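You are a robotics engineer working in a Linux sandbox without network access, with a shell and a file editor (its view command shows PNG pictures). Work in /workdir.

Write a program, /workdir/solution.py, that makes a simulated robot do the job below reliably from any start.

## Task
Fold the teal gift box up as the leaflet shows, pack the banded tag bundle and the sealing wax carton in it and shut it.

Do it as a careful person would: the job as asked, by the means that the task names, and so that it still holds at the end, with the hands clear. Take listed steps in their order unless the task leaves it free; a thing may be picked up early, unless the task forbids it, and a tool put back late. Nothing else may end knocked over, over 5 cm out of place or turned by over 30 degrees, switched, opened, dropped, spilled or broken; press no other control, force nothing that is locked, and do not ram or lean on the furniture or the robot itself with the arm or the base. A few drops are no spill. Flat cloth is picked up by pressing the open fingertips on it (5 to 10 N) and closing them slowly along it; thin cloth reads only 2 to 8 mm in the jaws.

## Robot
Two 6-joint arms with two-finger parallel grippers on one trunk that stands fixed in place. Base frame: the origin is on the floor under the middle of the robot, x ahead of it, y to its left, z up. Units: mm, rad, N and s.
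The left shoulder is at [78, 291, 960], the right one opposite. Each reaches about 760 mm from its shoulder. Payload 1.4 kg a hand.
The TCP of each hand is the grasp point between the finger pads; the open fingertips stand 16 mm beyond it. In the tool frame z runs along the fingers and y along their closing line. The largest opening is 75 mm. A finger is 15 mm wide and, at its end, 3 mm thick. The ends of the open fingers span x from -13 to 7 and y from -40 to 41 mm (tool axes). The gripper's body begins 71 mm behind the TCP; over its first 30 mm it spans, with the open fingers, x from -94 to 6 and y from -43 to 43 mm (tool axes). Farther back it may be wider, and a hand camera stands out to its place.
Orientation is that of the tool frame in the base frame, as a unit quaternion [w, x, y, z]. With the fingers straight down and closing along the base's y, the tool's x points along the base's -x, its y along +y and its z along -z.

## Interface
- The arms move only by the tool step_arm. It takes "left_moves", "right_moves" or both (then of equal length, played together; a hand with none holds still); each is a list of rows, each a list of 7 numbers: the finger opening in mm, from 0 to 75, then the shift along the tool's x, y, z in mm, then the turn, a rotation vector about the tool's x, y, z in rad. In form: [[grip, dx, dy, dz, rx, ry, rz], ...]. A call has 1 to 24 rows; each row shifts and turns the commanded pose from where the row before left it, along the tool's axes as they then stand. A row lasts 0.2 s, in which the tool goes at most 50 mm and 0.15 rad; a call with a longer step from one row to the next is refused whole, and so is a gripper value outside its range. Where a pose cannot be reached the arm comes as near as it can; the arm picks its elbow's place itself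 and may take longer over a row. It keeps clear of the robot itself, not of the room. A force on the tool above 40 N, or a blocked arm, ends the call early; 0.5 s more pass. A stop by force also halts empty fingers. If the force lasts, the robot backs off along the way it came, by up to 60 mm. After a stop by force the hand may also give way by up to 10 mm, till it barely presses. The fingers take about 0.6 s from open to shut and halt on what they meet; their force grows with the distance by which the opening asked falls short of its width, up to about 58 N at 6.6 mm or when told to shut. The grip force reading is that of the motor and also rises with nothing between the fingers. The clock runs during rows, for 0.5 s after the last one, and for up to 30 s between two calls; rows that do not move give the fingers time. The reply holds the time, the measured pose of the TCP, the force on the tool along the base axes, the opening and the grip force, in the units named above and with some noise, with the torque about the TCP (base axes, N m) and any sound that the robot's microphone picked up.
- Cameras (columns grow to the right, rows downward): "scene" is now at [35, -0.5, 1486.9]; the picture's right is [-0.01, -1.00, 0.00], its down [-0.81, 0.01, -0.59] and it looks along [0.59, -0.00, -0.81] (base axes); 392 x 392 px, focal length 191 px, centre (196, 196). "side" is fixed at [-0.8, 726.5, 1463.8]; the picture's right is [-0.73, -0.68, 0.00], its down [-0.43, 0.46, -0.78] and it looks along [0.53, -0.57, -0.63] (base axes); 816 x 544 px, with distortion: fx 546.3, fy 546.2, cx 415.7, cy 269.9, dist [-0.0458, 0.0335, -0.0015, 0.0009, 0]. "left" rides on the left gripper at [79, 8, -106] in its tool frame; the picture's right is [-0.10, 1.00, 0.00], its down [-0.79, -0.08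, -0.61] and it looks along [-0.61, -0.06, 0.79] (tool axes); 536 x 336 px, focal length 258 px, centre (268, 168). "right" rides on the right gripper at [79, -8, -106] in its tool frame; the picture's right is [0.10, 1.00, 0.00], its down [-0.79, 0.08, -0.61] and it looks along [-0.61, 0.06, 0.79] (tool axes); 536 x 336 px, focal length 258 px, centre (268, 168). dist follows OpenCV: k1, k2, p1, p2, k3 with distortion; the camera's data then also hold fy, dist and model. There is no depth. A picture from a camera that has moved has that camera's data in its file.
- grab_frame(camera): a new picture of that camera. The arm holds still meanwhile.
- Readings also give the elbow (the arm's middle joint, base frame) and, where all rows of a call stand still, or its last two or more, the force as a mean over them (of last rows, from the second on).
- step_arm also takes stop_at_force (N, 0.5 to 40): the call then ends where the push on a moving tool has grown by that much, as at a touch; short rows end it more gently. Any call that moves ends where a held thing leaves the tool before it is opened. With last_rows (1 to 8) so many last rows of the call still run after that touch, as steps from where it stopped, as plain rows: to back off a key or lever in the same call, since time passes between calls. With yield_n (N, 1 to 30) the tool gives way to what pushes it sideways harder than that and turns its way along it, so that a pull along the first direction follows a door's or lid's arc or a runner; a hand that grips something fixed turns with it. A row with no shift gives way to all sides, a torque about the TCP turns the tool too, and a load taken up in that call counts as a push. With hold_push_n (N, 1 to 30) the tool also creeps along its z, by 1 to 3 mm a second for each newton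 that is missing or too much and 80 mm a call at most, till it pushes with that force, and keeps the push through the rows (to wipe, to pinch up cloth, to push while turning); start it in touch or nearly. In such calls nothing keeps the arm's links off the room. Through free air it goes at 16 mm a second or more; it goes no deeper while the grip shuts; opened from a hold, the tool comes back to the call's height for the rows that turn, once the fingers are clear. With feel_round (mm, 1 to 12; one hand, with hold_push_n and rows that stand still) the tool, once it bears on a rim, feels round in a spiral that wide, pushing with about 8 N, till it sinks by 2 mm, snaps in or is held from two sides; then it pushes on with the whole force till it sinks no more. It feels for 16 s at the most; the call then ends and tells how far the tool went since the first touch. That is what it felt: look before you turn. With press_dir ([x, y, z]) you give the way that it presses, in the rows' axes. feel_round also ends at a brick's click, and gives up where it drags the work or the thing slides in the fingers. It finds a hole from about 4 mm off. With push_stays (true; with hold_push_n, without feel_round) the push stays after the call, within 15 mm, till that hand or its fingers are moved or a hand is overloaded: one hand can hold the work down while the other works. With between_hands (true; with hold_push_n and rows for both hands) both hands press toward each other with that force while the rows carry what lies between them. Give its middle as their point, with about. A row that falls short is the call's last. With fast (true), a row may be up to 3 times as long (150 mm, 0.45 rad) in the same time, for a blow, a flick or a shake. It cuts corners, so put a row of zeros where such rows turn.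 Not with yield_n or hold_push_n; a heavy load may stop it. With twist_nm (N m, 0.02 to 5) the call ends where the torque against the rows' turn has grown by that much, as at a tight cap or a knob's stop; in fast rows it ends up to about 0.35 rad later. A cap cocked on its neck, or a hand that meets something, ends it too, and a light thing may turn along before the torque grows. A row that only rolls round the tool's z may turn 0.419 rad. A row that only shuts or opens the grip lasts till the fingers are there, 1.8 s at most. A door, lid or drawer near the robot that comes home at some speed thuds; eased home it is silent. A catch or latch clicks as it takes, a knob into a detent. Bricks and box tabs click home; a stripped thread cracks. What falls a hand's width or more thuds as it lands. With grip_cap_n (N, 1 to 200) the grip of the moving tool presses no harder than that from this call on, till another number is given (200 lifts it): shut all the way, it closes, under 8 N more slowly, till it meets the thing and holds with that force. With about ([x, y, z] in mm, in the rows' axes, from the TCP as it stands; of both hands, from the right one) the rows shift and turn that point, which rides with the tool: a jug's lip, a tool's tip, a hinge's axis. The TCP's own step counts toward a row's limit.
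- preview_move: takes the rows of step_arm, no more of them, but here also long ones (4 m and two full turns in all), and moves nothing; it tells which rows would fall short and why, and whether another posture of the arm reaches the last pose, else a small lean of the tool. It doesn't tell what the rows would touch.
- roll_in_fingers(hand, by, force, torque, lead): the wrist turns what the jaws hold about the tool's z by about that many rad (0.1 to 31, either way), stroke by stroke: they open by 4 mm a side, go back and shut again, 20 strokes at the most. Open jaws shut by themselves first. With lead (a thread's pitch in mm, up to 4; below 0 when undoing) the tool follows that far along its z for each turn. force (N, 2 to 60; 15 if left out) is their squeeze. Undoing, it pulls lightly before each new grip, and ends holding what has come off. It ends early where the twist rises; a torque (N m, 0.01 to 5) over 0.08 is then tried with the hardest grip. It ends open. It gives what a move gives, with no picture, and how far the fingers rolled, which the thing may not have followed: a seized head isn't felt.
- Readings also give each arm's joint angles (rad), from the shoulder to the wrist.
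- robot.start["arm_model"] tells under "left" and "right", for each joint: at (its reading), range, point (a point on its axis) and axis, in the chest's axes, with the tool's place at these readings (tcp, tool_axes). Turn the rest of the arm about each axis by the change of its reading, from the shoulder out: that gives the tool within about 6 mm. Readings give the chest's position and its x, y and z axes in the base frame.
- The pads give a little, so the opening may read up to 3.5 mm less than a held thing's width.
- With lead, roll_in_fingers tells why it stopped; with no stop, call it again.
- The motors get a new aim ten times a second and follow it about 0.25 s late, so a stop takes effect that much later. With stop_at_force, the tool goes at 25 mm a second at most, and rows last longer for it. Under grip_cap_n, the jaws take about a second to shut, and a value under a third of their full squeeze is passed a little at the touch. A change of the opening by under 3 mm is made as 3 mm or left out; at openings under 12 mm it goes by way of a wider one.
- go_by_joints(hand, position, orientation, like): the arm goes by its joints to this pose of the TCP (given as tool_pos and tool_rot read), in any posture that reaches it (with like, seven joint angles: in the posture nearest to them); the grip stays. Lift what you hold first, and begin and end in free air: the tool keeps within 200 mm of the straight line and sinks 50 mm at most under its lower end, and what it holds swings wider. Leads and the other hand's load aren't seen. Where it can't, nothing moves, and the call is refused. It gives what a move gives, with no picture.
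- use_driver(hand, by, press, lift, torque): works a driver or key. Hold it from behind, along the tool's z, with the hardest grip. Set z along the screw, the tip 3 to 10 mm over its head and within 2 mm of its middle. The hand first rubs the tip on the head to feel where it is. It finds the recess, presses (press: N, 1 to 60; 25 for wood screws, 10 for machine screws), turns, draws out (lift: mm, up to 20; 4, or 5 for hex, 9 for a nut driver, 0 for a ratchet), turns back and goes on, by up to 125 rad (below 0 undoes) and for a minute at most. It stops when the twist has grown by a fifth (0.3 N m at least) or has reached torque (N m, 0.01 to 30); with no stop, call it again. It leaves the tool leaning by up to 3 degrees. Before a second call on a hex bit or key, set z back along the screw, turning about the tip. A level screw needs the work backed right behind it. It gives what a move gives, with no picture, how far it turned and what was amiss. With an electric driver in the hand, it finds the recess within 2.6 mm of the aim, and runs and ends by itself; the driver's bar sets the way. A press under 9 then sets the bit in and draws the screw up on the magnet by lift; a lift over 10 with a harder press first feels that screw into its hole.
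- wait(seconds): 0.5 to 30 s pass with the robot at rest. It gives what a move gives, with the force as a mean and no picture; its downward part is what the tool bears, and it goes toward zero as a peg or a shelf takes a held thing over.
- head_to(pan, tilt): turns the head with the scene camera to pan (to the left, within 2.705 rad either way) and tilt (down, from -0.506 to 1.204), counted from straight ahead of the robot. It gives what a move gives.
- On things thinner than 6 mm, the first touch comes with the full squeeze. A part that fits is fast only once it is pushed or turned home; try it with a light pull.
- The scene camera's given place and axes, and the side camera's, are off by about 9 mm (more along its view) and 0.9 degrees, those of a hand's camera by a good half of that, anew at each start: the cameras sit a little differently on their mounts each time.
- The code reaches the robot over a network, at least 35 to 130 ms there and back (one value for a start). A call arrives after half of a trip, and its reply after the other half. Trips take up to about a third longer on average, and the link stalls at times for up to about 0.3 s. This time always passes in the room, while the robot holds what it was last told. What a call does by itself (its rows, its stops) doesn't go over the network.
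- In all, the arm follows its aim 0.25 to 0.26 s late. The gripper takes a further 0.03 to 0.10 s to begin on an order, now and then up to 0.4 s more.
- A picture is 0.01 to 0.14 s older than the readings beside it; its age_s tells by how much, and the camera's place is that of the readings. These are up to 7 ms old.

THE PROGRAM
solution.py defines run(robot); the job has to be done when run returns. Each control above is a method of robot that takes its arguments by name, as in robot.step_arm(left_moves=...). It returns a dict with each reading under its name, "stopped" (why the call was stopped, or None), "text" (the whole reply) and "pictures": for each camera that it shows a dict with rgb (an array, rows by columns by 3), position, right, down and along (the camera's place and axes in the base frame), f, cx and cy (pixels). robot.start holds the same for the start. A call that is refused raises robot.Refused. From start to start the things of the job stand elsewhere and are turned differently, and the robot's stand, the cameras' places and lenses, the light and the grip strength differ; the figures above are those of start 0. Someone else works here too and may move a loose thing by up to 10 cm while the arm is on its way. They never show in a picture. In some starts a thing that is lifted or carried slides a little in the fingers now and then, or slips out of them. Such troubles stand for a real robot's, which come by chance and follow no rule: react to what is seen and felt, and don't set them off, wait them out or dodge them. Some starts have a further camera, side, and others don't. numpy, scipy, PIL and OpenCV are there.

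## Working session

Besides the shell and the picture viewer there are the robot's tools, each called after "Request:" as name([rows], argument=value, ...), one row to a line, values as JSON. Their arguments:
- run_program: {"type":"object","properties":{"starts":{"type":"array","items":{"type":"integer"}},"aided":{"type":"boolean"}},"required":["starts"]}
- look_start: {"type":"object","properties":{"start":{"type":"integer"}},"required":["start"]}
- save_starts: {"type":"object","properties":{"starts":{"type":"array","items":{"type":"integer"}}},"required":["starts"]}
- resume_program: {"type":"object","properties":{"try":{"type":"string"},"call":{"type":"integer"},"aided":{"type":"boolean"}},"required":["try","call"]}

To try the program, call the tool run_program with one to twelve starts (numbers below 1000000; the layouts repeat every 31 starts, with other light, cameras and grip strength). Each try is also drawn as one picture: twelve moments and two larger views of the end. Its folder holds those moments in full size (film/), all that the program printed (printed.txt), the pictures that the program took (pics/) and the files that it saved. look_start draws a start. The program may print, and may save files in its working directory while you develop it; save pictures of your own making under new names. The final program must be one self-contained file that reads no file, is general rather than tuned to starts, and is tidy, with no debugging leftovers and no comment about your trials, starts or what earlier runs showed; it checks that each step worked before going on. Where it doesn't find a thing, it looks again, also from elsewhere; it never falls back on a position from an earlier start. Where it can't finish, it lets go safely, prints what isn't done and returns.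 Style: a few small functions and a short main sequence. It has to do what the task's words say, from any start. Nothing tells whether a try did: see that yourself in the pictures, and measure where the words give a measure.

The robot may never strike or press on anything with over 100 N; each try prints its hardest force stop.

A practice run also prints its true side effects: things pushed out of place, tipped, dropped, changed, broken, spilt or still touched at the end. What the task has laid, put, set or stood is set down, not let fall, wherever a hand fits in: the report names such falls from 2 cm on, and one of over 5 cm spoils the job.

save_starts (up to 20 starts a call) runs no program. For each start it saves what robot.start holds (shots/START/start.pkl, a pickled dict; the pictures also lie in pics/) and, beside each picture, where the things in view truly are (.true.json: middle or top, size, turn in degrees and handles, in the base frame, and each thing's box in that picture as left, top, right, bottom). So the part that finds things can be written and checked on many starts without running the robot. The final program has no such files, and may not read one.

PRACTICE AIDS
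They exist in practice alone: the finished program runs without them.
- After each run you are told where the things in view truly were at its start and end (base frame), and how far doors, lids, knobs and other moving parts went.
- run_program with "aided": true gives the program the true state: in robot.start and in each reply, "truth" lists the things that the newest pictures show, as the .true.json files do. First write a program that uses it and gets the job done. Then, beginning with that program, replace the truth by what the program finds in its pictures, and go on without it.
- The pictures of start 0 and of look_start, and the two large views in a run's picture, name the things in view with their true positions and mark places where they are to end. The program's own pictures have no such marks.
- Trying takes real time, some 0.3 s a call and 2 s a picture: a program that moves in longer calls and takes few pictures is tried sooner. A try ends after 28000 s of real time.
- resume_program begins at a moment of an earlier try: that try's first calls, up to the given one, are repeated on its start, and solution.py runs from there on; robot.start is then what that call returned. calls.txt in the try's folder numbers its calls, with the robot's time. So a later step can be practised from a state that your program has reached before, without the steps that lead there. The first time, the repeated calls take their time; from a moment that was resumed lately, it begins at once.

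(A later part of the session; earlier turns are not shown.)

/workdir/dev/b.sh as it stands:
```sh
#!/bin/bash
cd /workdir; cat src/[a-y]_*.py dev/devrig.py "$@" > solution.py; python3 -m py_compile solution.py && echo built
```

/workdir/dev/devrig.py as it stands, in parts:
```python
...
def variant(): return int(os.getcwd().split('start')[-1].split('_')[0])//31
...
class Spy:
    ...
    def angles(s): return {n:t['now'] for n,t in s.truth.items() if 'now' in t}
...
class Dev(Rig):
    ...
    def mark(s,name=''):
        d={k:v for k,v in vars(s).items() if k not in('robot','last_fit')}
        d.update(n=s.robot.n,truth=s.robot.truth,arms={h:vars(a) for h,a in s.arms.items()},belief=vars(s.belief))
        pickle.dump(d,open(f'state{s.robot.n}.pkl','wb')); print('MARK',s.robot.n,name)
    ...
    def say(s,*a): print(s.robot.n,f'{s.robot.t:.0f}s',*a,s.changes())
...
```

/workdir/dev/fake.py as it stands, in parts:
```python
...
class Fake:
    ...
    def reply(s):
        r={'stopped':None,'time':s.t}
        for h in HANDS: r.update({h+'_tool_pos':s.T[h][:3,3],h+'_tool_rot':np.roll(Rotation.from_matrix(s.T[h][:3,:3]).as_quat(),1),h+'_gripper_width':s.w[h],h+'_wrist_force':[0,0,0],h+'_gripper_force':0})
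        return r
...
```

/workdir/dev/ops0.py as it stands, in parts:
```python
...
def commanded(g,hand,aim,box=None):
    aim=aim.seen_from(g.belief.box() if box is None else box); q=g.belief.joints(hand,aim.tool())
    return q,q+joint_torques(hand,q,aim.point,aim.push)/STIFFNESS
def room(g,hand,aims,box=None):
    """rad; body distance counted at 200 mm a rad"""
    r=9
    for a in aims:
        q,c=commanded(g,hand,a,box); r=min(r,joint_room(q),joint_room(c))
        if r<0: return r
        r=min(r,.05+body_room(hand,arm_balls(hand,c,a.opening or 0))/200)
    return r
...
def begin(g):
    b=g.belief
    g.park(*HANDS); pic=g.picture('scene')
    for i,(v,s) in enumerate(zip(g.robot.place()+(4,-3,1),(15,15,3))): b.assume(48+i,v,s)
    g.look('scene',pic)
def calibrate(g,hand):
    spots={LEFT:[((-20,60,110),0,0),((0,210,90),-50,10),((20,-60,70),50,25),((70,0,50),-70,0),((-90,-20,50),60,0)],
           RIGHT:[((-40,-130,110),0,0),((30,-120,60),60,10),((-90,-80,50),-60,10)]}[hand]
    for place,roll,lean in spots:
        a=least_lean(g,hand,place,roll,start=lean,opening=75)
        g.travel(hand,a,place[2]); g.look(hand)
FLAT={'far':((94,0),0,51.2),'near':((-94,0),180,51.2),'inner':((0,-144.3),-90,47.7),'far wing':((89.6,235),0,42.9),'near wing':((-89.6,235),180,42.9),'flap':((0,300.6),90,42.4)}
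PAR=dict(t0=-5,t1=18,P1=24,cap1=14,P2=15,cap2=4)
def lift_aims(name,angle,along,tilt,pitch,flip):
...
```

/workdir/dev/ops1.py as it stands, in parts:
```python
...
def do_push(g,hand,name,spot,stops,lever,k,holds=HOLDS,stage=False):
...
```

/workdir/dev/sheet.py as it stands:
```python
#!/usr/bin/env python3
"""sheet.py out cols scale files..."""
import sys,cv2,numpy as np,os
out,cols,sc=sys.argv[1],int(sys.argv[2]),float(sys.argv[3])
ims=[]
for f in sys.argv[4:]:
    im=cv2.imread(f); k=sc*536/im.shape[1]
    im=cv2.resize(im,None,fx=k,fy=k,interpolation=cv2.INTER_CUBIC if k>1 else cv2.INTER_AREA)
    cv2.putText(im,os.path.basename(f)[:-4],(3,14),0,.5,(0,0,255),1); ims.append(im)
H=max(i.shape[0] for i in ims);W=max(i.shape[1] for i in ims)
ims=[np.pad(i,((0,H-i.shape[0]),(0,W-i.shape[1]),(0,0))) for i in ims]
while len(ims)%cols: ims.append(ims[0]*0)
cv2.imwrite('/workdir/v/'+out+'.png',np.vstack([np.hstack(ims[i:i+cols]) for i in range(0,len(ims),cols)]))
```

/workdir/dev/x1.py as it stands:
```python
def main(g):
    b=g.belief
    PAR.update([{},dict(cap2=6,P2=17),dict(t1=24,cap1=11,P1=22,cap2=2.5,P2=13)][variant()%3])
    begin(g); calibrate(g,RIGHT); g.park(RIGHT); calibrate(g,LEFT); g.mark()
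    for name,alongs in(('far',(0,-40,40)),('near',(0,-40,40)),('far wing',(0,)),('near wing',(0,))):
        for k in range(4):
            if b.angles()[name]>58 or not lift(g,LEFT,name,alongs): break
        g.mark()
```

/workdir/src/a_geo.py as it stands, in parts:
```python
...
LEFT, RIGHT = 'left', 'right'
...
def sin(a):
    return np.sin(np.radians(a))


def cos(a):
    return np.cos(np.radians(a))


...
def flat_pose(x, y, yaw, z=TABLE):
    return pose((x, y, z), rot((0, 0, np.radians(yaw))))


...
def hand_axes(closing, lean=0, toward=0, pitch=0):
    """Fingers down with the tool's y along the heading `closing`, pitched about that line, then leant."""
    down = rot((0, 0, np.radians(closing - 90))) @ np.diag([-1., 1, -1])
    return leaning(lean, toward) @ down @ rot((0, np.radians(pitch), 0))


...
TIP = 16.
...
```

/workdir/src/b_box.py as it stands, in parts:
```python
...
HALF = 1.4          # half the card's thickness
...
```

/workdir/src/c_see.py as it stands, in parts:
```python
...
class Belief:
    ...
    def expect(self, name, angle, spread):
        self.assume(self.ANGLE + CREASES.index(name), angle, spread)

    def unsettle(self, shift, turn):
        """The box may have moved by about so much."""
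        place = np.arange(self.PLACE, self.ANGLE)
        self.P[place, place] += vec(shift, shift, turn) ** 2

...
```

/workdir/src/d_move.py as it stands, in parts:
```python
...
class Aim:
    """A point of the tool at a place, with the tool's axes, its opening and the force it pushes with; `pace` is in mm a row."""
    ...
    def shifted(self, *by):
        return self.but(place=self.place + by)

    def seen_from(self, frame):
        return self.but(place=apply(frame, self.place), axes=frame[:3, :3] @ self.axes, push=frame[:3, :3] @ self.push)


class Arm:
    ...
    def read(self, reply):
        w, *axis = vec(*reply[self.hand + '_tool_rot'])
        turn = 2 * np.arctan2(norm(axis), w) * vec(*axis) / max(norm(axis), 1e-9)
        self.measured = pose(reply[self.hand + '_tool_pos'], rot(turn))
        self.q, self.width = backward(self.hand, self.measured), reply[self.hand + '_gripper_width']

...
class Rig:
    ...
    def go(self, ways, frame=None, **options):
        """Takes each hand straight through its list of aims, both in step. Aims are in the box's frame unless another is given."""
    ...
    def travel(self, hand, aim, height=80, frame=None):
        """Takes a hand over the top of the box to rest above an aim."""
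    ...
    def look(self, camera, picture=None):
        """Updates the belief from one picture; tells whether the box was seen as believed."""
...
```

```bash
cd /workdir; python3 - <<'E'
s=open('dev/ops0.py').read()
s=s[:s.index("PAR=dict(")]
s+='''PAR=dict(t0=-3,t1=32,P=26,cap=16,t2=48)
def lift_aims(name,angle,along,pitch,flip,t1,t2):
    origin,out,L=FLAT[name]; F=flat_pose(*origin,out,0); e=L*cos(angle)+HALF*sin(angle); dz=7.5*abs(sin(pitch))
    s=-1 if flip else 1; P=PAR['P']; t0=PAR['t0'] if angle<5 else -2
    a=min(67-e,24) if angle<50 else 4
    def at(z,lean,opening,push=0,pace=40,order=None,x=-a):
        return Aim((x-3,along,z+dz),hand_axes(180*flip,lean,0,pitch*s),opening if order is None else order,(0,-s*(opening/2+3),TIP),(0,0,-push),pace).seen_from(F)
    w=a+e; w0=min(75,w+8); top=max(25,L*sin(angle)+12)
    A=dict(above=at(top,0,w0,x=-a-4),land=[at(10,t0/2,w0,x=-a-4),at(2,t0,w0,6,5,x=-a-4)],
        near=[at(2,t0,w,6),at(2,t0,w,P)],shut=[at(2,t0,w,P,order=0)],
        tilt=[at(2.5,t1,w,P,25,0)],ease=[at(2.5,t1,w,P,25,0).shifted(0,0,.3*(i%2)) for i in range(4)]+[at(2.5,t1,w,10,25,0)],
        free=[at(4,t1,w,0,order=75),at(10,t1,w,0,order=75),at(40,0,75,x=-a-6)],
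        over=[at(3,t2,3,8,30,0,x=-3)],back=[at(2.5,-10,3,7,30,0,x=-2)],off=[at(6,-10,3,0,order=40,x=0),at(L+15,0,3,order=40,x=8)],w=w)
    if angle>=50: A.update(land=[at(10,0,w0),at(2,0,w0,8,5)],near=[at(2,0,w0*k,9) for k in(.75,.5,.25,.1)],shut=[at(2,0,3,9,order=0,x=-2)])
    return A
def best_lift(g,hand,name,angle,alongs=(0,),need=.05):
    for t2 in (PAR['t2'],44,40,35):
        c=[]
        for along,pitch,flip in product(alongs,(0,10,-10,20,-20,30,-30),(0,1)):
            A=lift_aims(name,angle,along,pitch,flip,PAR['t1'],t2); r=room(g,hand,[A['over'][-1],A['above'],A['near'][-1],A['back'][-1]]+A['tilt']*int(angle<50))
            if r>need: c.append((min(r,.15)-abs(pitch)*.003-abs(along)*.0002+.03*(abs(g.arms[hand].q-commanded(g,hand,A['above'])[0]).max()<.5),along,pitch,flip,PAR['t1'],t2))
        if c: return max(c)[1:]
def still(aim,n): return [aim.shifted(0,0,.3*(i%2)) for i in range(n)]
def lift(g,hand,name,alongs=(0,)):
    b=g.belief; arm=g.arms[hand]; log=[]
    def now(): return b.angles()[name]+(b.angles()['top'] if name=='inner' else 0)
    def note(k):
        t=g.robot.angles(); log.append(f'{k} g{arm.width:.0f}/{g.reply[hand+"_gripper_force"]:.0f} F{g.reply[hand+"_wrist_force"][2]:.0f} a{t.get(name,0)+(t.get("top",0) if name=="inner" else 0):.0f}')
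    plan=best_lift(g,hand,name,now(),alongs)
    if plan is None: print('no plan',name); return False
    A=lift_aims(name,now(),*plan)
    if abs(arm.q-commanded(g,hand,A['above'])[0]).max()>.3:
        g.travel(hand,A['above']); g.go({hand:[A['above']]}); g.look(hand); A=lift_aims(name,now(),*plan)
    g.go({hand:[A['above']]+A['land']+A['near']},grip_cap_n=200)
    g.go({hand:A['shut']},grip_cap_n=PAR['cap']); note(f'w{A["w"]:.0f}')
    if arm.width>12 and now()<50:
        g.go({hand:A['tilt']+A['ease']}); note('tilt')
    if arm.width<25 and (now()>8 or arm.width>1.5):
        g.go({hand:A['over']+still(A['over'][-1],12)},grip_cap_n=35); note('over')
        g.go({hand:A['back']+A['off']},grip_cap_n=200); b.expect(name,68,8)
    else:
        g.go({hand:A['free']},grip_cap_n=200); b.expect(name,now()*1.5+15,12)
    b.unsettle(3,1.5); g.look(hand); g.say(name,plan,' | '.join(log))
    return True
def fold(g,name,alongs=(0,),enough=62,tries=4):
    b=g.belief
    for k in range(tries):
        if b.angles()[name]+(b.angles()['top'] if name=='inner' else 0)>enough or not lift(g,LEFT,name,alongs): break
    g.mark()
'''
open('dev/ops0.py','w').write(s)
open('dev/x1.py','w').write('''def main(g):
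    b=g.belief; v=variant()%3
    begin(g); calibrate(g,LEFT); g.mark()
    if v==0:
        for name in('far','near'): fold(g,name,(0,-40,40))
    if v==1:
        PAR.update(t2=60)
        for name in('far wing','flap'): fold(g,name,(0,),80,3)
    if v==2:
        PAR.update(t2=60)
        for name in('inner','near wing'): fold(g,name,(0,),80,3)
''')
E
dev/b.sh dev/ops0.py dev/ops1.py dev/x1.py; for s in 12 43 74; do python3 dev/fake.py $s | cut -c1-150; done
```

```text
built
MARK 8 
14 24s far (0, 0, 1, 32, 48) w67 g0/0 F0 a0 box[427 179 8]
18 35s far (0, 0, 1, 32, 48) w67 g0/0 F0 a0 | over g0/0 F0 a0 
MARK 18 
24 46s near (0, 20, 1, 32, 48) w67 g0/0 F0 a0 
28 57s near (0, 20, 1, 32, 48) w67 g0/0 F0 a0 | over g0/0 F0 a0 
MARK 28 
real 1
MARK 8 
14 24s far wing (0, 0, 1, 32, 60) w67 g0/0 F0 a0 box[427 179 8]
18 36s far wing (0, 0, 1, 32, 60) w66 g0/0 F0 a0 | over g0/0 F0 a0 
22 47s far wing (0, 0, 1, 32, 60) w21 g0/0 F0 a0 | over g0/0 F0 a0 
MARK 22 
28 57s flap (0, 0, 0, 32, 60) w66 g0/0 F0 a0 
32 69s flap (0, 0, 0, 32, 60) w65 g0/0 F0 a0 | over g0/0 F0 a0 
36 80s flap (0, 0, 0, 32, 60) w21 g0/0 F0 a0 | over g0/0 F0 a0 
MARK 36 
real 1
MARK 8 
14 24s inner (0, 10, 1, 32, 60) w67 g0/0 F0 a0 box[427 179 8]
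18 36s inner (0, 10, 1, 32, 60) w67 g0/0 F0 a0 | over g0/0 F0 a0 
22 47s inner (0, 10, 1, 32, 60) w23 g0/0 F0 a0 | over g0/0 F0 a0 
MARK 22 
28 57s near wing (0, -20, 1, 32, 44) w67 g0/0 F0 a0 
32 67s near wing (0, -20, 1, 32, 44) w66 g0/0 F0 a0 | over g0/0 F0 a0 
39 80s near wing (0, 0, 1, 32, 44) w21 g0/0 F0 a0 | over g0/0 F0 a0 
MARK 39 
real 1
```

Request:
run_program(starts=[12,43,74], aided=true)

```text
start 12: the program ran to its end; ended at 147 s after 65 calls; force stops 1, the hardest at 40 N; side effects: none; picture: runs/022_start12/film.png
truly, at the start (base frame, mm): teal gift box middle [427.0, 179.0, 751.0], turned 8.0 degrees; banded tag bundle middle [447.0, -126.0, 764.0], turned 102.0 degrees; teal gift box inside top [426.0, 181.0, 753.0], turned 8.0 degrees; sealing wax carton middle [348.0, -142.0, 764.0], turned 95.0 degrees; teal gift box left side middle [308.0, 161.0, 751.0], turned to 0.0 degrees (shut 90.0, open 0.0); teal gift box left front ear middle [325.0, 50.0, 751.0], turned to -0.0 degrees (shut 90.0, open 0.0); teal gift box left back ear middle [292.0, 272.0, 751.0], turned to 0.0 degrees (shut 90.0, open 0.0); teal gift box front wall middle [443.0, 68.0, 751.0], turned to -0.0 degrees (shut 90.0, open 0.0); teal gift box back wall middle [410.0, 290.0, 751.0], turned to 0.0 degrees (shut 90.0, open 0.0); teal gift box wall top middle [447.0, 39.0, 751.0], turned to -0.0 degrees (shut 90.0, open 0.0); teal gift box inner wall middle [452.0, 11.0, 751.0], turned to 0.0 degrees (shut 90.0, open 0.0); teal gift box left lid wing middle [286.0, 383.0, 751.0], turned to 0.0 degrees (shut 90.0, open 0.0); teal gift box right side middle [545.0, 196.0, 751.0], turned to 0.0 degrees (shut 90.0, open 0.0); teal gift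 box lid middle [395.0, 396.0, 751.0], turned to 0.0 degrees (shut 90.0, open 0.0); teal gift box right front ear middle [561.0, 85.0, 751.0], turned to -0.0 degrees (shut 90.0, open 0.0); teal gift box right back ear middle [529.0, 307.0, 751.0], turned to 0.0 degrees (shut 90.0, open 0.0)
truly, at the end (base frame, mm): teal gift box middle [414.0, 190.0, 752.0], turned 4.0 degrees; banded tag bundle middle [447.0, -126.0, 764.0], turned 102.0 degrees; teal gift box inside top [413.0, 191.0, 753.0], turned 4.0 degrees; sealing wax carton middle [348.0, -142.0, 764.0], turned 95.0 degrees; teal gift box left side middle [304.0, 182.0, 772.0], turned to 53.0 degrees (shut 90.0, open 0.0); teal gift box left back ear middle [296.0, 293.0, 772.0], turned to 0.3 degrees (shut 90.0, open 0.0); teal gift box left front ear middle [313.0, 69.0, 772.0], turned to 0.1 degrees (shut 90.0, open 0.0); teal gift box back wall middle [405.0, 302.0, 751.0], turned to -0.0 degrees (shut 90.0, open 0.0); teal gift box front wall middle [422.0, 78.0, 752.0], turned to 0.2 degrees (shut 90.0, open 0.0); teal gift box wall top middle [424.0, 49.0, 752.0], turned to -0.0 degrees (shut 90.0, open 0.0); teal gift box left lid wing middle [288.0, 404.0, 752.0], turned to 0.0 degrees (shut 90.0, open 0.0); teal gift box inner wall middle [426.0, 20.0, 752.0], turned to -0.0 degrees (shut 90.0, open 0.0); teal gift box right side middle [529.0, 198.0, 765.0], turned to 30.6 degrees (shut 90.0, open 0.0); teal gift box lid middle [398.0, 408.0, 751.0], turned to 0.0 degrees (shut 90.0, open 0.0); teal gift box right back ear middle [521.0, 309.0, 765.0], turned to 0.4 degrees (shut 90.0, open 0.0); teal gift box right front ear middle [537.0, 86.0, 765.0], turned to 0.1 degrees (shut 90.0, open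 0.0)
truly, parts that move: teal gift box left side turns from 90 (shut) to 0 (open) degrees: 0 at the start, 0 to 102.1 on the way, 53 at the end; teal gift box left front ear turns from 90 (shut) to 0 (open) degrees: -0 at the start, -0 to 0.1 on the way, 0.1 at the end; teal gift box left back ear turns from 90 (shut) to 0 (open) degrees: 0 at the start, -11.6 to 0.3 on the way, 0.3 at the end; teal gift box front wall turns from 90 (shut) to 0 (open) degrees: -0 at the start, -0 to 0.5 on the way, 0.2 at the end; teal gift box back wall turns from 90 (shut) to 0 (open) degrees: 0 at the start, 0 to 0.7 on the way, -0 at the end; teal gift box wall top turns from 90 (shut) to 0 (open) degrees: -0 at the start, -0 to -0 on the way, -0 at the end; teal gift box inner wall turns from 90 (shut) to 0 (open) degrees: 0 at the start, 0 to 0 on the way, -0 at the end; teal gift box left lid wing turns from 90 (shut) to 0 (open) degrees: 0 at the start, 0 to 0 on the way, 0 at the end
MARK 13 
   !20 stopp: stopped in row 8 (left hand): the force on the tool passed its limit at 40 N (the readings are 
22 34s far (40, 0, 1, 32, 48) w67 g61/15 F24 a0 | tilt g56/0 F1 a10 far=10 box[423 179 8]
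   !24 stopp: stopped in row 1 (left hand): the arm was blocked (hand on something outside); the commanded po
27 50s far (0, 0, 1, 32, 48) w67 g0/44 F2 a4 | over g0/43 F7 a2 far=8 box[409 186 4]
32 65s far (0, 0, 1, 32, 48) w67 g66/16 F28 a8 | tilt g46/10 F6 a42 far=21 box[398 187 3]
37 79s far (0, 0, 1, 32, 48) w67 g66/10 F28 a21 | tilt g43/11 F7 a58 far=31 box[386 188 3]
MARK 37 
46 99s near (-40, -10, 1, 32, 48) w67 g64/14 F28 a0 | tilt g33/0 F7 a15 near=15 box[393 190 4]
51 114s near (0, 0, 1, 32, 48) w67 g63/14 F27 a15 | tilt g45/11 F8 a52 near=26 box[399 191 4]
56 128s near (-40, 0, 1, 32, 48) w67 g62/10 F26 a26 | tilt g37/7 F7 a68 near=35 box[413 190 4]
65 147s near (0, 30, 0, 32, 48) w67 g54/10 F28 a49 | tilt g33/10 F7 a102 near=53
MARK 65 
real 675

start 43: the program ran to its end; ended at 123 s after 54 calls; force stops 1, the hardest at 40 N; side effects: none; picture: runs/022_start43/film.png
truly, at the start (base frame, mm): teal gift box middle [427.0, 179.0, 751.0], turned 8.0 degrees; banded tag bundle middle [447.0, -126.0, 764.0], turned 102.0 degrees; teal gift box inside top [426.0, 181.0, 753.0], turned 8.0 degrees; sealing wax carton middle [348.0, -142.0, 764.0], turned 95.0 degrees; teal gift box left back ear middle [292.0, 272.0, 751.0], turned to 0.0 degrees (shut 90.0, open 0.0); teal gift box left side middle [308.0, 161.0, 751.0], turned to 0.0 degrees (shut 90.0, open 0.0); teal gift box back wall middle [410.0, 290.0, 751.0], turned to 0.0 degrees (shut 90.0, open 0.0); teal gift box left lid wing middle [286.0, 383.0, 751.0], turned to 0.0 degrees (shut 90.0, open 0.0); teal gift box left front ear middle [325.0, 50.0, 751.0], turned to -0.0 degrees (shut 90.0, open 0.0); teal gift box lid middle [395.0, 396.0, 751.0], turned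 to 0.0 degrees (shut 90.0, open 0.0); teal gift box front wall middle [443.0, 68.0, 751.0], turned to -0.0 degrees (shut 90.0, open 0.0); teal gift box right back ear middle [529.0, 307.0, 751.0], turned to 0.0 degrees (shut 90.0, open 0.0); teal gift box wall top middle [447.0, 39.0, 751.0], turned to -0.0 degrees (shut 90.0, open 0.0); teal gift box right side middle [545.0, 196.0, 751.0], turned to 0.0 degrees (shut 90.0, open 0.0); teal gift box inner wall middle [452.0, 11.0, 751.0], turned to 0.0 degrees (shut 90.0, open 0.0); teal gift box right lid wing middle [502.0, 415.0, 751.0], turned to 0.0 degrees (shut 90.0, open 0.0)
truly, at the end (base frame, mm): teal gift box middle [436.0, 145.0, 752.0], turned 10.0 degrees; banded tag bundle middle [447.0, -126.0, 764.0], turned 102.0 degrees; teal gift box inside top [436.0, 146.0, 753.0], turned 10.0 degrees; sealing wax carton middle [348.0, -142.0, 764.0], turned 95.0 degrees; teal gift box lid flap middle [385.0, 444.0, 772.0], turned to 82.0 degrees (shut 90.0, open 0.0); teal gift box lid middle [399.0, 361.0, 752.0], turned to -0.0 degrees (shut 90.0, open 0.0); teal gift box right lid wing middle [491.0, 380.0, 771.0], turned to 76.0 degrees (shut 90.0, open 0.0); teal gift box left lid wing middle [291.0, 346.0, 752.0], turned to 0.4 degrees (shut 90.0, open 0.0); teal gift box back wall middle [417.0, 255.0, 752.0], turned to 0.0 degrees (shut 90.0, open 0.0); teal gift box left back ear middle [299.0, 235.0, 752.0], turned to 0.2 degrees (shut 90.0, open 0.0); teal gift box right back ear middle [535.0, 275.0, 752.0], turned to 0.3 degrees (shut 90.0, open 0.0); teal gift box left side middle [318.0, 124.0, 752.0], turned to 0.1 degrees (shut 90.0, open 0.0); teal gift box right side middle [554.0,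 165.0, 752.0], turned to 0.0 degrees (shut 90.0, open 0.0); small order board middle [398.0, -134.0, 753.0], turned 99.0 degrees; teal gift box front wall middle [455.0, 34.0, 752.0], turned to -0.0 degrees (shut 90.0, open 0.0); teal gift box left front ear middle [337.0, 14.0, 752.0], turned to 0.0 degrees (shut 90.0, open 0.0)
truly, parts that move: teal gift box left back ear turns from 90 (shut) to 0 (open) degrees: 0 at the start, 0 to 0.2 on the way, 0.2 at the end; teal gift box left side turns from 90 (shut) to 0 (open) degrees: 0 at the start, 0 to 0.1 on the way, 0.1 at the end; teal gift box back wall turns from 90 (shut) to 0 (open) degrees: 0 at the start, -0.1 to 0 on the way, 0 at the end; teal gift box left lid wing turns from 90 (shut) to 0 (open) degrees: 0 at the start, 0 to 0.4 on the way, 0.4 at the end; teal gift box left front ear turns from 90 (shut) to 0 (open) degrees: -0 at the start, -0 to -0 on the way, 0 at the end; teal gift box lid turns from 90 (shut) to 0 (open) degrees: 0 at the start, 0 to 0.1 on the way, -0 at the end; teal gift box front wall turns from 90 (shut) to 0 (open) degrees: -0 at the start, -0 to -0 on the way, -0 at the end; teal gift box right back ear turns from 90 (shut) to 0 (open) degrees: 0 at the start, 0 to 0.3 on the way, 0.3 at the end
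MARK 13 
23 40s far wing (0, 0, 1, 32, 60) w67 g59/12 F26 a0 | tilt g23/0 F4 a18 | over g0/31 F9 a18 fw=15 box[434 182 6]
28 54s far wing (0, 0, 1, 32, 60) w66 g65/10 F26 a16 | tilt g36/12 F8 a51 fw=31 box[428 179 9]
34 72s far wing (0, 0, 1, 32, 60) w62 g51/10 F25 a46 | tilt g7/1 F4 a111 | over g10/38 F22 a134 fw=76 box[435 178 11]
MARK 34 
43 91s flap (0, 0, 0, 32, 60) w66 g66/13 F26 a0 | tilt g35/0 F9 a22 flap=22 box[437 167 11]
48 105s flap (0, 0, 0, 32, 60) w64 g64/15 F26 a23 | tilt g34/9 F8 a61 flap=37 box[440 150 11]
   !53 stopp: stopped in row 13 (left hand): the force on the tool passed its limit at 40 N (the readings are
54 123s flap (0, 0, 0, 32, 60) w59 g27/11 F26 a85 | tilt g2/24 F3 a121 | over g3/36 F10 a145 flap=82 box[436 145 10]
MARK 54 
real 626

start 74: the program ran to its end; ended at 114 s after 56 calls; force stops 0; side effects: none; picture: runs/022_start74/film.png
truly, at the start (base frame, mm): teal gift box middle [427.0, 179.0, 751.0], turned 8.0 degrees; banded tag bundle middle [447.0, -126.0, 764.0], turned 102.0 degrees; teal gift box inside top [426.0, 180.0, 753.0], turned 8.0 degrees; sealing wax carton middle [348.0, -142.0, 764.0], turned 95.0 degrees; teal gift box left side middle [308.0, 161.0, 751.0], turned to 0.0 degrees (shut 90.0, open 0.0); teal gift box back wall middle [410.0, 290.0, 751.0], turned to 0.0 degrees (shut 90.0, open 0.0); teal gift box left back ear middle [292.0, 272.0, 751.0], turned to 0.0 degrees (shut 90.0, open 0.0); teal gift box front wall middle [443.0, 68.0, 751.0], turned to -0.0 degrees (shut 90.0, open 0.0); teal gift box left front ear middle [325.0, 50.0, 751.0], turned to -0.0 degrees (shut 90.0, open 0.0); teal gift box lid middle [395.0, 396.0, 751.0], turned to 0.0 degrees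 (shut 90.0, open 0.0); teal gift box left lid wing middle [286.0, 383.0, 751.0], turned to 0.0 degrees (shut 90.0, open 0.0); teal gift box right side middle [545.0, 196.0, 751.0], turned to 0.0 degrees (shut 90.0, open 0.0); teal gift box right back ear middle [529.0, 307.0, 751.0], turned to 0.0 degrees (shut 90.0, open 0.0); teal gift box wall top middle [447.0, 39.0, 751.0], turned to -0.0 degrees (shut 90.0, open 0.0); teal gift box inner wall middle [452.0, 11.0, 751.0], turned to 0.0 degrees (shut 90.0, open 0.0); teal gift box right lid wing middle [502.0, 415.0, 751.0], turned to 0.0 degrees (shut 90.0, open 0.0)
truly, at the end (base frame, mm): teal gift box middle [428.0, 217.0, 752.0], turned 5.0 degrees; banded tag bundle middle [447.0, -126.0, 764.0], turned 102.0 degrees; teal gift box inside top [427.0, 219.0, 753.0], turned 5.0 degrees; sealing wax carton middle [348.0, -142.0, 764.0], turned 95.0 degrees; teal gift box left lid wing middle [313.0, 430.0, 771.0], turned to 73.5 degrees (shut 90.0, open 0.0); teal gift box lid middle [408.0, 435.0, 751.0], turned to 0.0 degrees (shut 90.0, open 0.0); teal gift box left back ear middle [298.0, 317.0, 752.0], turned to 0.1 degrees (shut 90.0, open 0.0); teal gift box lid flap middle [398.0, 537.0, 752.0], turned to 0.1 degrees (shut 90.0, open 0.0); teal gift box back wall middle [417.0, 329.0, 752.0], turned to -0.0 degrees (shut 90.0, open 0.0); teal gift box right lid wing middle [516.0, 448.0, 752.0], turned to 0.0 degrees (shut 90.0, open 0.0); teal gift box left side middle [308.0, 206.0, 752.0], turned to 0.0 degrees (shut 90.0, open 0.0); teal gift box right back ear middle [536.0, 339.0, 752.0], turned to 0.0 degrees (shut 90.0, open 0.0); teal gift box right side middle [547.0, 228.0, 752.0],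 turned to 0.0 degrees (shut 90.0, open 0.0); teal gift box left front ear middle [319.0, 94.0, 752.0], turned to 0.0 degrees (shut 90.0, open 0.0); teal gift box front wall middle [438.0, 105.0, 752.0], turned to -0.1 degrees (shut 90.0, open 0.0); teal gift box wall top middle [440.0, 76.0, 752.0], turned to 6.6 degrees (shut 90.0, open 0.0)
truly, parts that move: teal gift box left side turns from 90 (shut) to 0 (open) degrees: 0 at the start, 0 to 0 on the way, 0 at the end; teal gift box back wall turns from 90 (shut) to 0 (open) degrees: 0 at the start, -0.1 to 0 on the way, -0 at the end; teal gift box left back ear turns from 90 (shut) to 0 (open) degrees: 0 at the start, 0 to 0.1 on the way, 0.1 at the end; teal gift box front wall turns from 90 (shut) to 0 (open) degrees: -0 at the start, -0.7 to -0 on the way, -0.1 at the end; teal gift box left front ear turns from 90 (shut) to 0 (open) degrees: -0 at the start, -0 to -0 on the way, 0 at the end; teal gift box lid turns from 90 (shut) to 0 (open) degrees: 0 at the start, 0 to 0.1 on the way, 0 at the end; teal gift box left lid wing turns from 90 (shut) to 0 (open) degrees: 0 at the start, 0 to 131 on the way, 73.5 at the end; teal gift box right side turns from 90 (shut) to 0 (open) degrees: 0 at the start, 0 to 0 on the way, 0 at the end
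MARK 13 
22 34s inner (0, 10, 1, 32, 60) w67 g66/12 F25 a0 | tilt g43/0 F2 a8 top=4 inner=3 box[424 193 8]
27 48s inner (0, 10, 1, 32, 60) w67 g68/15 F25 a6 | tilt g46/4 F6 a41 inner=6 box[422 204 8]
32 58s inner (0, 0, 1, 32, 60) w67 g67/15 F26 a11 | tilt g44/9 F7 a46 top=7 inner=8 box[420 218 8]
MARK 32 
41 76s near wing (0, 0, 0, 32, 44) w67 g63/14 F25 a0 | tilt g31/0 F3 a21 nw=21
46 90s near wing (0, 0, 0, 32, 44) w65 g61/11 F26 a20 | tilt g35/11 F7 a59 nw=33 box[425 217 6]
56 114s near wing (0, 0, 1, 32, 44) w61 g22/13 F21 a83 | tilt g2/20 F5 a119 | over g2/34 F10 a131 nw=74 box[428 217 5]
MARK 56 
real 545
```

```bash
cd /workdir; cat dev/e9.py dev/e10.py; for r in 013 014 015 016; do echo == $r; cut -c1-160 runs/${r}_start37/printed.txt | head -24; done
```

```text
def run(robot):
    g=V(robot,'/workdir/runs/012_start37/state18.pkl'); t=time.time()
    try: main(g)
    finally: g.save(); print('real',time.time()-t)
def main(g):
    v=0; T=lambda phi: tool(-90,phi,0); g.setB()
    P=lambda phi,s,F=-12,u=47,z=2.5: W((u,v,z),T(phi),s,(0,-s/2,TIP),F=(0,0,F))
    g.go([P(0,75,0,70,60)],tag=None,grip_cap_n=200)
    g.go([P(0,75,0,49,60),P(0,75,0,49,10)],tag=None)
    g.go([P(0,75,-12,49)])
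    for phi,s in((15,70),(30,62),(40,48),(40,35),(30,25),(10,22)): g.go([P(phi,s,-12,49)],tag=f'{phi},{s}')
    flat=lambda z,F: W((65,v,z),T(3),25,(0,12.5,TIP),F=(0,0,F))
    for hold in(0,5,25):
        g.go([flat(5,-15)],tag='flat')
        if hold: g.take(g.robot.wait(seconds=hold))
        g.pic(L) if hold==0 else 0
        g.go([flat(30,0),flat(60,0)],tag='up')
        g.take(g.robot.wait(seconds=3)); print(g.ang()['far'])
        if hold==25: break
        g.setB()
        g.go([P(0,75,0,49,60),P(0,75,0,49,10),P(0,75,-12,49)],tag=None)
        g.go([P(phi,s,-12,49) for phi,s in((15,70),(30,62),(40,48),(40,35),(30,25),(10,22))])
    g.take(g.robot.wait(seconds=30)); print(g.ang()['far'])
    g.pic(L)
def run(robot):
    g=V(robot,'/workdir/runs/012_start37/state18.pkl'); t=time.time()
    try: main(g)
    finally: g.save(); print('real',time.time()-t)
def main(g):
    v=0; T=lambda phi: tool(-90,phi,0); g.setB()
    P=lambda phi,s,F=-10,u=70,z=2.5: W((u,v,z),T(phi),s,(0,-s/2,TIP),F=(0,0,F))
    g.go([P(0,75,0,70,10),P(0,75)],tag=None,grip_cap_n=200)
    path=[(15,50),(30,36),(42,26),(48,19)]
    for hold in(0,3,10,25):
        r=g.go([P(phi,s) for phi,s in path],tag=f'hold{hold}'); print(r['left_gripper_force'])
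        if hold==25: g.pic(L)
        if hold: g.take(g.robot.wait(seconds=hold))
        g.go([P(40,40),P(20,65),P(0,70)],tag=None); print(g.ang()['far'])
    g.take(g.robot.wait(seconds=10)); print(g.ang()['far'])
== 013
21 43s  l at[46.1 -2.3 0.4] e[-2.9 -2.3 -2.1] F[-2 1 13] g75 rs=62 lfe=1
22 44s 15,70 l at[45.9 -3.4 3.0] e[-3.1 -3.4 0.5] F[3 -0 13] g70 rs=76 lfe=1
23 45s 30,62 l at[46.3 -3.4 4.8] e[-2.7 -3.4 2.3] F[-0 -0 14] g62 rs=92 lfe=1
24 46s 40,48 l at[48.2 -3.1 4.6] e[-0.8 -3.1 2.1] F[-4 -2 20] g48 rs=110 lfe=1
25 48s 40,35 l at[49.7 -3.5 4.0] e[0.7 -3.5 1.5] F[-3 -1 17] g34 rs=123 lfe=1
26 49s 30,25 l at[54.0 -3.9 4.5] e[5.0 -3.9 2.0] F[2 1 8] g25 rs=134 lfe=1
27 50s 10,22 l at[65.5 -4.7 2.5] e[16.5 -4.7 0.0] F[-1 0 7] g22 rs=104 lfe=1
28 51s flat l at[84.2 -6.3 4.0] e[19.2 -6.3 -1.0] F[1 0 11] g25 rs=93 lfe=1
30 53s up l at[66.6 -0.6 62.5] e[1.6 -0.6 2.5] F[0 -0 -1] g25 rs=71
70.6
32 62s  l at[63.5 -6.3 2.7] e[14.5 -6.3 0.2] F[0 -1 7] g22 rs=103 rbe=-1 rfe=-1
33 62s flat l at[79.1 -8.2 3.9] e[14.1 -8.2 -1.1] F[1 -1 9] g25 rs=92 rbe=-1 rfe=-1
34 70s up l at[66.6 -2.5 60.4] e[1.6 -2.5 0.4] F[-0 0 -3] g25 rs=73 rbe=-1 rfe=-1
73.0
   UNREACHABLE left [49 0 2] [0.63 0.28 3.13 -0.97 1.79 -1.34]
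   UNREACHABLE left [49 0 2] [0.64 0.35 3.14 -1.05 1.80 -1.33]
   UNREACHABLE left [49 0 2] [0.62 0.19 3.08 -0.75 1.77 -1.33]
   SHORT left ["row 6 (row 6: the arm would meet the robot's body; short by 8.0 mm and 0.07 rad)"]
36 77s  l at[67.1 -6.4 12.1] e[18.1 -6.4 9.6] F[-1 -3 19] g61 rs=87 rbe=-1 rfe=-1
   STOP stopped in row 2 (left hand): the force on the tool passed its limit at 40 N (the readings are from after the stop); the commanded pose is now the measu
   SHORT left ["row 1 (row 1: the arm would meet the robot's body; short by 10.0 mm and 0.07 rad)"]
37 78s flat l at[85.9 -5.5 18.0] e[20.9 -5.5 13.0] F[0 -1 0] g25 rs=94 rbe=-1 rfe=-1
38 105s up l at[59.2 1.1 58.6] e[-5.8 1.1 -1.4] F[1 -0 -4] g25 rs=73 rbe=-1 rfe=-1
73.0
== 014
21 45s hold0 l at[38.1 -4.1 -0.9] e[-10.9 -4.1 -3.4] F[-9 -3 28] g34 rs=135 rbe=-1 lfe=1 rfe=-1
22 48s free l at[48.9 -1.6 -0.3] e[-0.1 -1.6 -2.8] F[-6 0 19] g75 lfe=1
-0.0
23 50s hold3 l at[39.7 -3.6 -1.1] e[-9.3 -3.6 -3.6] F[-9 -5 28] g32 rs=25 lfe=1
24 56s free l at[50.2 -1.6 -0.2] e[1.2 -1.6 -2.7] F[-4 -2 18] g75 lfe=1
0.1
25 58s hold10 l at[40.6 -3.4 -1.9] e[-8.4 -3.4 -4.4] F[-5 -1 25] g32 rs=24 lfe=1
26 71s free l at[53.2 -1.9 -0.2] e[4.2 -1.9 -2.7] F[-4 1 18] g75 rs=2 lfe=1
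1.8
27 73s hold30 l at[41.9 -3.6 -1.2] e[-7.1 -3.6 -3.7] F[-4 -2 23] g32 rs=24 lfe=1
28 74s  l at[42.4 -3.4 -1.0] e[-6.6 -3.4 -3.5] F[-6 -1 25] g32 rs=24 lfe=1
0.1 [-0.1, 0.27, 0.1]
29 75s  l at[41.7 -3.5 -1.8] e[-7.3 -3.5 -4.3] F[-5 -1 24] g27 rs=24 lfe=1
0.0 [-0.07, 0.13, 0.01]
30 76s  l at[42.0 -3.9 -1.2] e[-7.0 -3.9 -3.7] F[-3 -1 23] g24 rs=24 lfe=1
0.0 [-0.06, 0.14, -0.13]
32 110s free l at[54.6 -1.7 -0.1] e[5.6 -1.7 -2.6] F[-3 -1 18] g75 rs=3 lfe=1
3.4
3.2
real 346.324045419693
== 015
20 43s hold0 l at[72.4 -5.1 5.0] e[2.4 -5.1 2.5] F[0 -1 12] g19 rs=122 lfe=1
0.0
63.6
22 48s hold3 l at[74.2 -5.0 4.7] e[4.2 -5.0 2.2] F[1 -0 12] g19 rs=118 lfe=1
0.1
65.1
24 56s hold10 l at[72.3 -5.6 4.5] e[2.3 -5.6 2.0] F[1 -1 11] g19 rs=118
0.0
65.3
26 71s hold25 l at[72.6 -5.1 4.8] e[2.6 -5.1 2.3] F[0 -0 12] g18 rs=118
0.1
65.3
65.3
real 347.96010518074036
== 016
21 42s  l at[123.3 30.0 34.9] e[1.3 0.0 -0.1] F[5 -0 -1] g0 rs=62 lfe=1
      box [328.0, 220.0, 752.0] -9.0
22 43s  l at[118.7 28.7 35.6] e[2.7 -1.3 0.6] F[5 -1 -0] g0 rs=62 lfe=1
      box [324.0, 220.0, 752.0] -10.0
23 44s  l at[112.5 29.0 36.8] e[2.5 -1.0 1.8] F[4 -0 -1] g0 rs=62 lfe=1
      box [318.0, 222.0, 751.0] -10.0
24 45s  l at[107.6 28.7 36.7] e[3.6 -1.3 1.7] F[4 -1 -1] g0 rs=62 lfe=1
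      box [313.0, 223.0, 752.0] -11.0
25 46s  l at[101.3 29.4 37.0] e[3.3 -0.6 2.0] F[5 -1 -0] g0 rs=62 lfe=1
      box [307.0, 225.0, 752.0] -11.0
29 49s  l at[117.8 128.1 33.2] e[0.8 3.1 0.2] F[6 1 -2] g0 rs=62 rbe=2 lfe=1
      box [303.0, 225.0, 752.0] -11.0
30 50s  l at[108.9 126.5 34.3] e[2.8 3.0 1.3] F[5 1 0] g0 rs=62 rbe=2 lfe=1
      box [295.0, 225.0, 752.0] -11.0
31 51s  l at[100.4 120.6 34.2] e[4.4 1.3 1.2] F[4 1 -0] g0 rs=62 rbe=2 lfe=1
      box [286.0, 224.0, 752.0] -11.0
32 52s  l at[91.2 112.8 34.3] e[3.9 0.1 1.3] F[3 1 -1] g0 rs=62 rbe=2 lfe=1
      box [275.0, 221.0, 752.0] -11.0
33 53s  l at[85.2 104.4 34.2] e[4.5 0.4 1.2] F[5 0 -1] g0 rs=62 rbe=2 lfe=1
      box [268.0, 220.0, 752.0] -12.0
34 54s  l at[78.7 91.3 34.6] e[3.1 1.0 1.6] F[6 1 -1] g0 rs=62 rbe=2 lfe=1
      box [259.0, 216.0, 752.0] -13.0
35 55s  l at[78.4 77.0 34.3] e[2.8 1.3 1.3] F[3 0 -1] g0 rs=61 rbe=1 lfe=1
      box [256.0, 215.0, 752.0] -13.0
```

```bash
cd /workdir
python3 - <<'E'
s=open('dev/ops0.py').read()
s=s.replace("PAR=dict(t0=-3,t1=32,P=26,cap=16,t2=48)","PAR=dict(t0=-3,P=25,t2=52)")
s=s.replace("ease=[at(2.5,t1,w,P,25,0).shifted(0,0,.3*(i%2)) for i in range(4)]+[at(2.5,t1,w,10,25,0)]","ease=[at(2.5,t1,w,P,25,0).shifted(0,0,.3*(i%2)) for i in range(4 if angle<5 else 9)]+[at(2.5,t1,w,10,25,0)]")
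s=s.replace("a=min(67-e,24)","a=min((67 if angle<5 else 70)-e,26)")
s=s.replace("    for t2 in (PAR['t2'],44,40,35):","    for t1,t2 in ((38,PAR['t2']),(36,48),(32,44),(30,40),(28,35)):\n        if angle<5: t1=min(t1,30)")
s=s.replace("PAR['t1']","t1")
s=s.replace("grip_cap_n=PAR['cap'])","grip_cap_n=16 if now()<8 else 19 if now()<28 else 28)")
s=s.replace("if arm.width>12 and now()<50:","if arm.width>28 and now()<50:")
s=s.replace("if arm.width<25 and (now()>8 or arm.width>1.5):","if arm.width<28 and now()>12:")
s=s.replace("still(A['over'][-1],12)","still(A['over'][-1],15)")
open('dev/ops0.py','w').write(s)
open('dev/x1.py','w').write('''STATE='/workdir/runs/022_start12/state65.pkl'
def main(g):
    b=g.belief
    for name in('near','far'): fold(g,name,(0,-40,40),69)
    E=(30,55,80,100,115,128)
    do_push(g,LEFT,'far back ear',(112,122),E,38,1.2); 
    do_push(g,LEFT,'near back ear',(-112,122),E,38,1.2); g.mark()
    do_push(g,RIGHT,'far front ear',(112,-122),E,38,1.2)
    do_push(g,RIGHT,'near front ear',(-112,-122),E,38,1.2); g.mark()
''')
E
dev/b.sh dev/ops0.py dev/ops1.py dev/x1.py; time python3 dev/fake.py 12 | cut -c1-150
```

```text
built
69 11s near (0, 30, 0, 38, 52) w36 g0/0 F0 a53 | over g0/0 F0 a53 
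73 23s near (0, 30, 0, 38, 52) w24 g0/0 F0 a53 | over g0/0 F0 a53 
77 34s near (0, 30, 0, 38, 52) w24 g0/0 F0 a53 | over g0/0 F0 a53 
81 46s near (0, 30, 0, 38, 52) w24 g0/0 F0 a53 | over g0/0 F0 a53 
MARK 81 
88 61s far (0, 0, 1, 38, 52) w70 g0/0 F0 a31 | over g0/0 F0 a31 
92 72s far (0, 0, 1, 38, 52) w24 g0/0 F0 a31 | over g0/0 F0 a31 
96 83s far (0, 0, 1, 38, 52) w24 g0/0 F0 a31 | over g0/0 F0 a31 
100 95s far (0, 0, 1, 38, 52) w24 g0/0 F0 a31 | over g0/0 F0 a31 
MARK 100 
plan far back ear l (90, 0, 0) r0.31 c28 st13 | hold [0 0] (-60, 30, 0) r0.21 c28 | gap 71
106 106s far back ear l e[9 -11 3] g0 
107 108s held l e[9 -11 3] g0 
108 109s back l e[0 0 1] g0 
109 110s 
plan near back ear l (90, 30, -50) r0.21 c21 st9 | hold [0 0] (-60, 30, 0) r0.21 c28 | gap 111
115 121s near back ear l e[-11 -7 -0] g0 
116 123s held l e[-11 -7 -0] g0 
117 125s back l e[0 -0 1] g0 
118 126s 
MARK 118 
plan far front ear r (-30, 45, 0) r0.31 c23 st16 | hold [0 0] (60, 20, 0) r0.41 c43 | gap 73
124 136s far front ear r e[3 7 -0] g0 
125 138s held r e[3 7 -0] g0 
126 140s back r e[-1 -3 -8] g0 
127 141s 
plan near front ear r (30, 45, 0) r0.22 c13 st9 | hold [0 40] (0, 0, 0) r0.55 c46 | gap 81
133 152s near front ear r e[-10 9 -7] g0 
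134 154s held r e[-10 9 -7] g0 
135 156s back r e[-1 -1 0] g0 
136 157s 
MARK 136 
real 9
real	0m9.798s
user	0m9.725s
sys	0m0.120s
```

Request:
resume_program(try="022_start12", call=65, aided=true)

```text
start 12: the program ran to its end; ended at 258 s after 58 calls; force stops 2, the hardest at 41 N; side effects: gift box is still touched; picture: runs/023_start12/film.png
truly, at the start (base frame, mm): teal gift box middle [427.0, 179.0, 751.0], turned 8.0 degrees; banded tag bundle middle [447.0, -126.0, 764.0], turned 102.0 degrees; teal gift box inside top [426.0, 181.0, 753.0], turned 8.0 degrees; sealing wax carton middle [348.0, -142.0, 764.0], turned 95.0 degrees; teal gift box left side middle [308.0, 161.0, 751.0], turned to 0.0 degrees (shut 90.0, open 0.0); teal gift box left front ear middle [325.0, 50.0, 751.0], turned to -0.0 degrees (shut 90.0, open 0.0); teal gift box left back ear middle [292.0, 272.0, 751.0], turned to 0.0 degrees (shut 90.0, open 0.0); teal gift box front wall middle [443.0, 68.0, 751.0], turned to -0.0 degrees (shut 90.0, open 0.0); teal gift box back wall middle [410.0, 290.0, 751.0], turned to 0.0 degrees (shut 90.0, open 0.0); teal gift box wall top middle [447.0, 39.0, 751.0], turned to -0.0 degrees (shut 90.0, open 0.0); teal gift box inner wall middle [452.0, 11.0, 751.0], turned to 0.0 degrees (shut 90.0, open 0.0); teal gift box left lid wing middle [286.0, 383.0, 751.0], turned to 0.0 degrees (shut 90.0, open 0.0); teal gift box right side middle [545.0, 196.0, 751.0], turned to 0.0 degrees (shut 90.0, open 0.0); teal gift box lid middle [395.0, 396.0, 751.0], turned to 0.0 degrees (shut 90.0, open 0.0); teal gift box right front ear middle [561.0, 85.0, 751.0], turned to -0.0 degrees (shut 90.0, open 0.0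); teal gift box right back ear middle [529.0, 307.0, 751.0], turned to 0.0 degrees (shut 90.0, open 0.0)
truly, at the end (base frame, mm): teal gift box middle [413.0, 190.0, 751.0], turned 8.0 degrees; banded tag bundle middle [447.0, -126.0, 764.0], turned 102.0 degrees; teal gift box inside top [413.0, 192.0, 753.0], turned 8.0 degrees; sealing wax carton middle [348.0, -142.0, 764.0], turned 95.0 degrees; teal gift box left front ear middle [348.0, 87.0, 785.0], turned to 67.5 degrees (shut 90.0, open 0.0); teal gift box right side middle [516.0, 204.0, 775.0], turned to 68.5 degrees (shut 90.0, open 0.0); teal gift box left side middle [310.0, 177.0, 775.0], turned to 67.6 degrees (shut 90.0, open 0.0); teal gift box front wall middle [428.0, 79.0, 752.0], turned to 0.1 degrees (shut 90.0, open 0.0); teal gift box back wall middle [399.0, 302.0, 752.0], turned to 0.0 degrees (shut 90.0, open 0.0); teal gift box right back ear middle [479.0, 291.0, 785.0], turned to 74.7 degrees (shut 90.0, open 0.0); teal gift box right front ear middle [504.0, 106.0, 785.0], turned to 64.0 degrees (shut 90.0, open 0.0); teal gift box left back ear middle [324.0, 271.0, 785.0], turned to 73.0 degrees (shut 90.0, open 0.0); teal gift box wall top middle [432.0, 50.0, 752.0], turned to -0.0 degrees (shut 90.0, open 0.0); teal gift box inner wall middle [436.0, 22.0, 752.0], turned to -0.0 degrees (shut 90.0, open 0.0); small order board middle [398.0, -134.0, 753.0], turned 99.0 degrees; teal gift box lid middle [385.0, 408.0, 752.0], turned to -0.0 degrees (shut 90.0, open 0.0)
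truly, parts that move: teal gift box left side turns from 90 (shut) to 0 (open) degrees: 0 at the start, 0 to 137.7 on the way, 67.6 at the end; teal gift box left front ear turns from 90 (shut) to 0 (open) degrees: -0 at the start, -4.5 to 124.8 on the way, 67.5 at the end; teal gift box left back ear turns from 90 (shut) to 0 (open) degrees: 0 at the start, -14.5 to 134.6 on the way, 73 at the end; teal gift box front wall turns from 90 (shut) to 0 (open) degrees: -0 at the start, -0.2 to 0.5 on the way, 0.1 at the end; teal gift box back wall turns from 90 (shut) to 0 (open) degrees: 0 at the start, 0 to 3.2 on the way, 0 at the end; teal gift box wall top turns from 90 (shut) to 0 (open) degrees: -0 at the start, -0.1 to -0 on the way, -0 at the end; teal gift box inner wall turns from 90 (shut) to 0 (open) degrees: 0 at the start, 0 to 0 on the way, -0 at the end; teal gift box left lid wing turns from 90 (shut) to 0 (open) degrees: 0 at the start, 0 to 0.1 on the way, 0.1 at the end
   !69 stopp: stopped in row 12 (left hand): the force on the tool passed its limit at 41 N (the readings are
  70 look l 13/84 BAD d[0.0 0.0 0.0]
70 159s near (0, 30, 0, 38, 52) w36 g10/27 F28 a78 | over g2/34 F13 a138 near=87 nbe=-3 box[419 191 7]
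MARK 70 
79 181s far (0, 0, 1, 38, 52) w70 g10/30 F26 a85 | over g8/32 F18 a130 near=77 nbe=-1 far=73
MARK 79 
plan far back ear l (60, 0, 0) r0.24 c19 st12 | hold [0 0] (60, 30, 0) r0.20 c33 | gap 66
   !83 stopp: stopped in row 7 (right hand): the arm was blocked (hand on something outside); the commanded p
86 196s far back ear l e[9 -7 6] g0 far=70 fbe=137
87 198s held l e[9 -7 6] g0 
88 200s back l e[0 -1 5] g0 fbe=75
90 201s 
plan near back ear l (90, 30, -50) r0.21 c19 st9 | hold [0 0] (-60, 30, 0) r0.20 c29 | gap 107
   !94 stopp: stopped in row 7 (right hand): the arm was blocked (hand on something outside); the commanded p
97 217s near back ear l e[-8 -3 -0] g0 near=71 nbe=134
98 219s held l e[-8 -3 -0] g0 
99 221s back l e[-2 -1 0] g0 nbe=73
101 222s 
MARK 101 
plan far front ear r (-30, 45, 0) r0.21 c17 st16 | hold [0 0] (60, 20, 0) r0.44 c38 | gap 70
108 234s far front ear r e[-2 -1 5] g0 ffe=119
109 236s held r e[-2 -1 5] g0 
110 238s back r e[-6 -6 0] g0 ffe=64
112 239s 
plan near front ear r (-90, 45, 50) r0.38 c21 st11 | hold [0 0] (0, 0, 0) r0.50 c46 | gap 61
119 252s near front ear r e[-11 -6 -2] g0 near=68 nfe=125 box[413 190 8]
120 254s held r e[-11 -6 -2] g0 
121 256s back r e[-9 -8 -1] g0 nfe=68
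123 258s 
MARK 123 
real 680
```

```bash
cd /workdir; ls runs/023_start12/*.png runs/023_start12/film; dev/sheet.py out 2 1 runs/023_start12/fit070.png runs/023_start12/fit090.png runs/023_start12/fit112.png runs/023_start12/fit123.png; ls v/out.png
```

```text
runs/023_start12/film.png
runs/023_start12/fit070.png
runs/023_start12/fit074.png
runs/023_start12/fit079.png
runs/023_start12/fit084.png
runs/023_start12/fit090.png
runs/023_start12/fit095.png
runs/023_start12/fit101.png
runs/023_start12/fit106.png
runs/023_start12/fit112.png
runs/023_start12/fit117.png
runs/023_start12/fit123.png

runs/023_start12/film:
00_0s.png
01_20s.png
02_37s.png
03_59s.png
04_79s.png
05_99s.png
06_117s.png
07_142s.png
08_173s.png
09_207s.png
10_231s.png
11_258s.png
v/out.png
```

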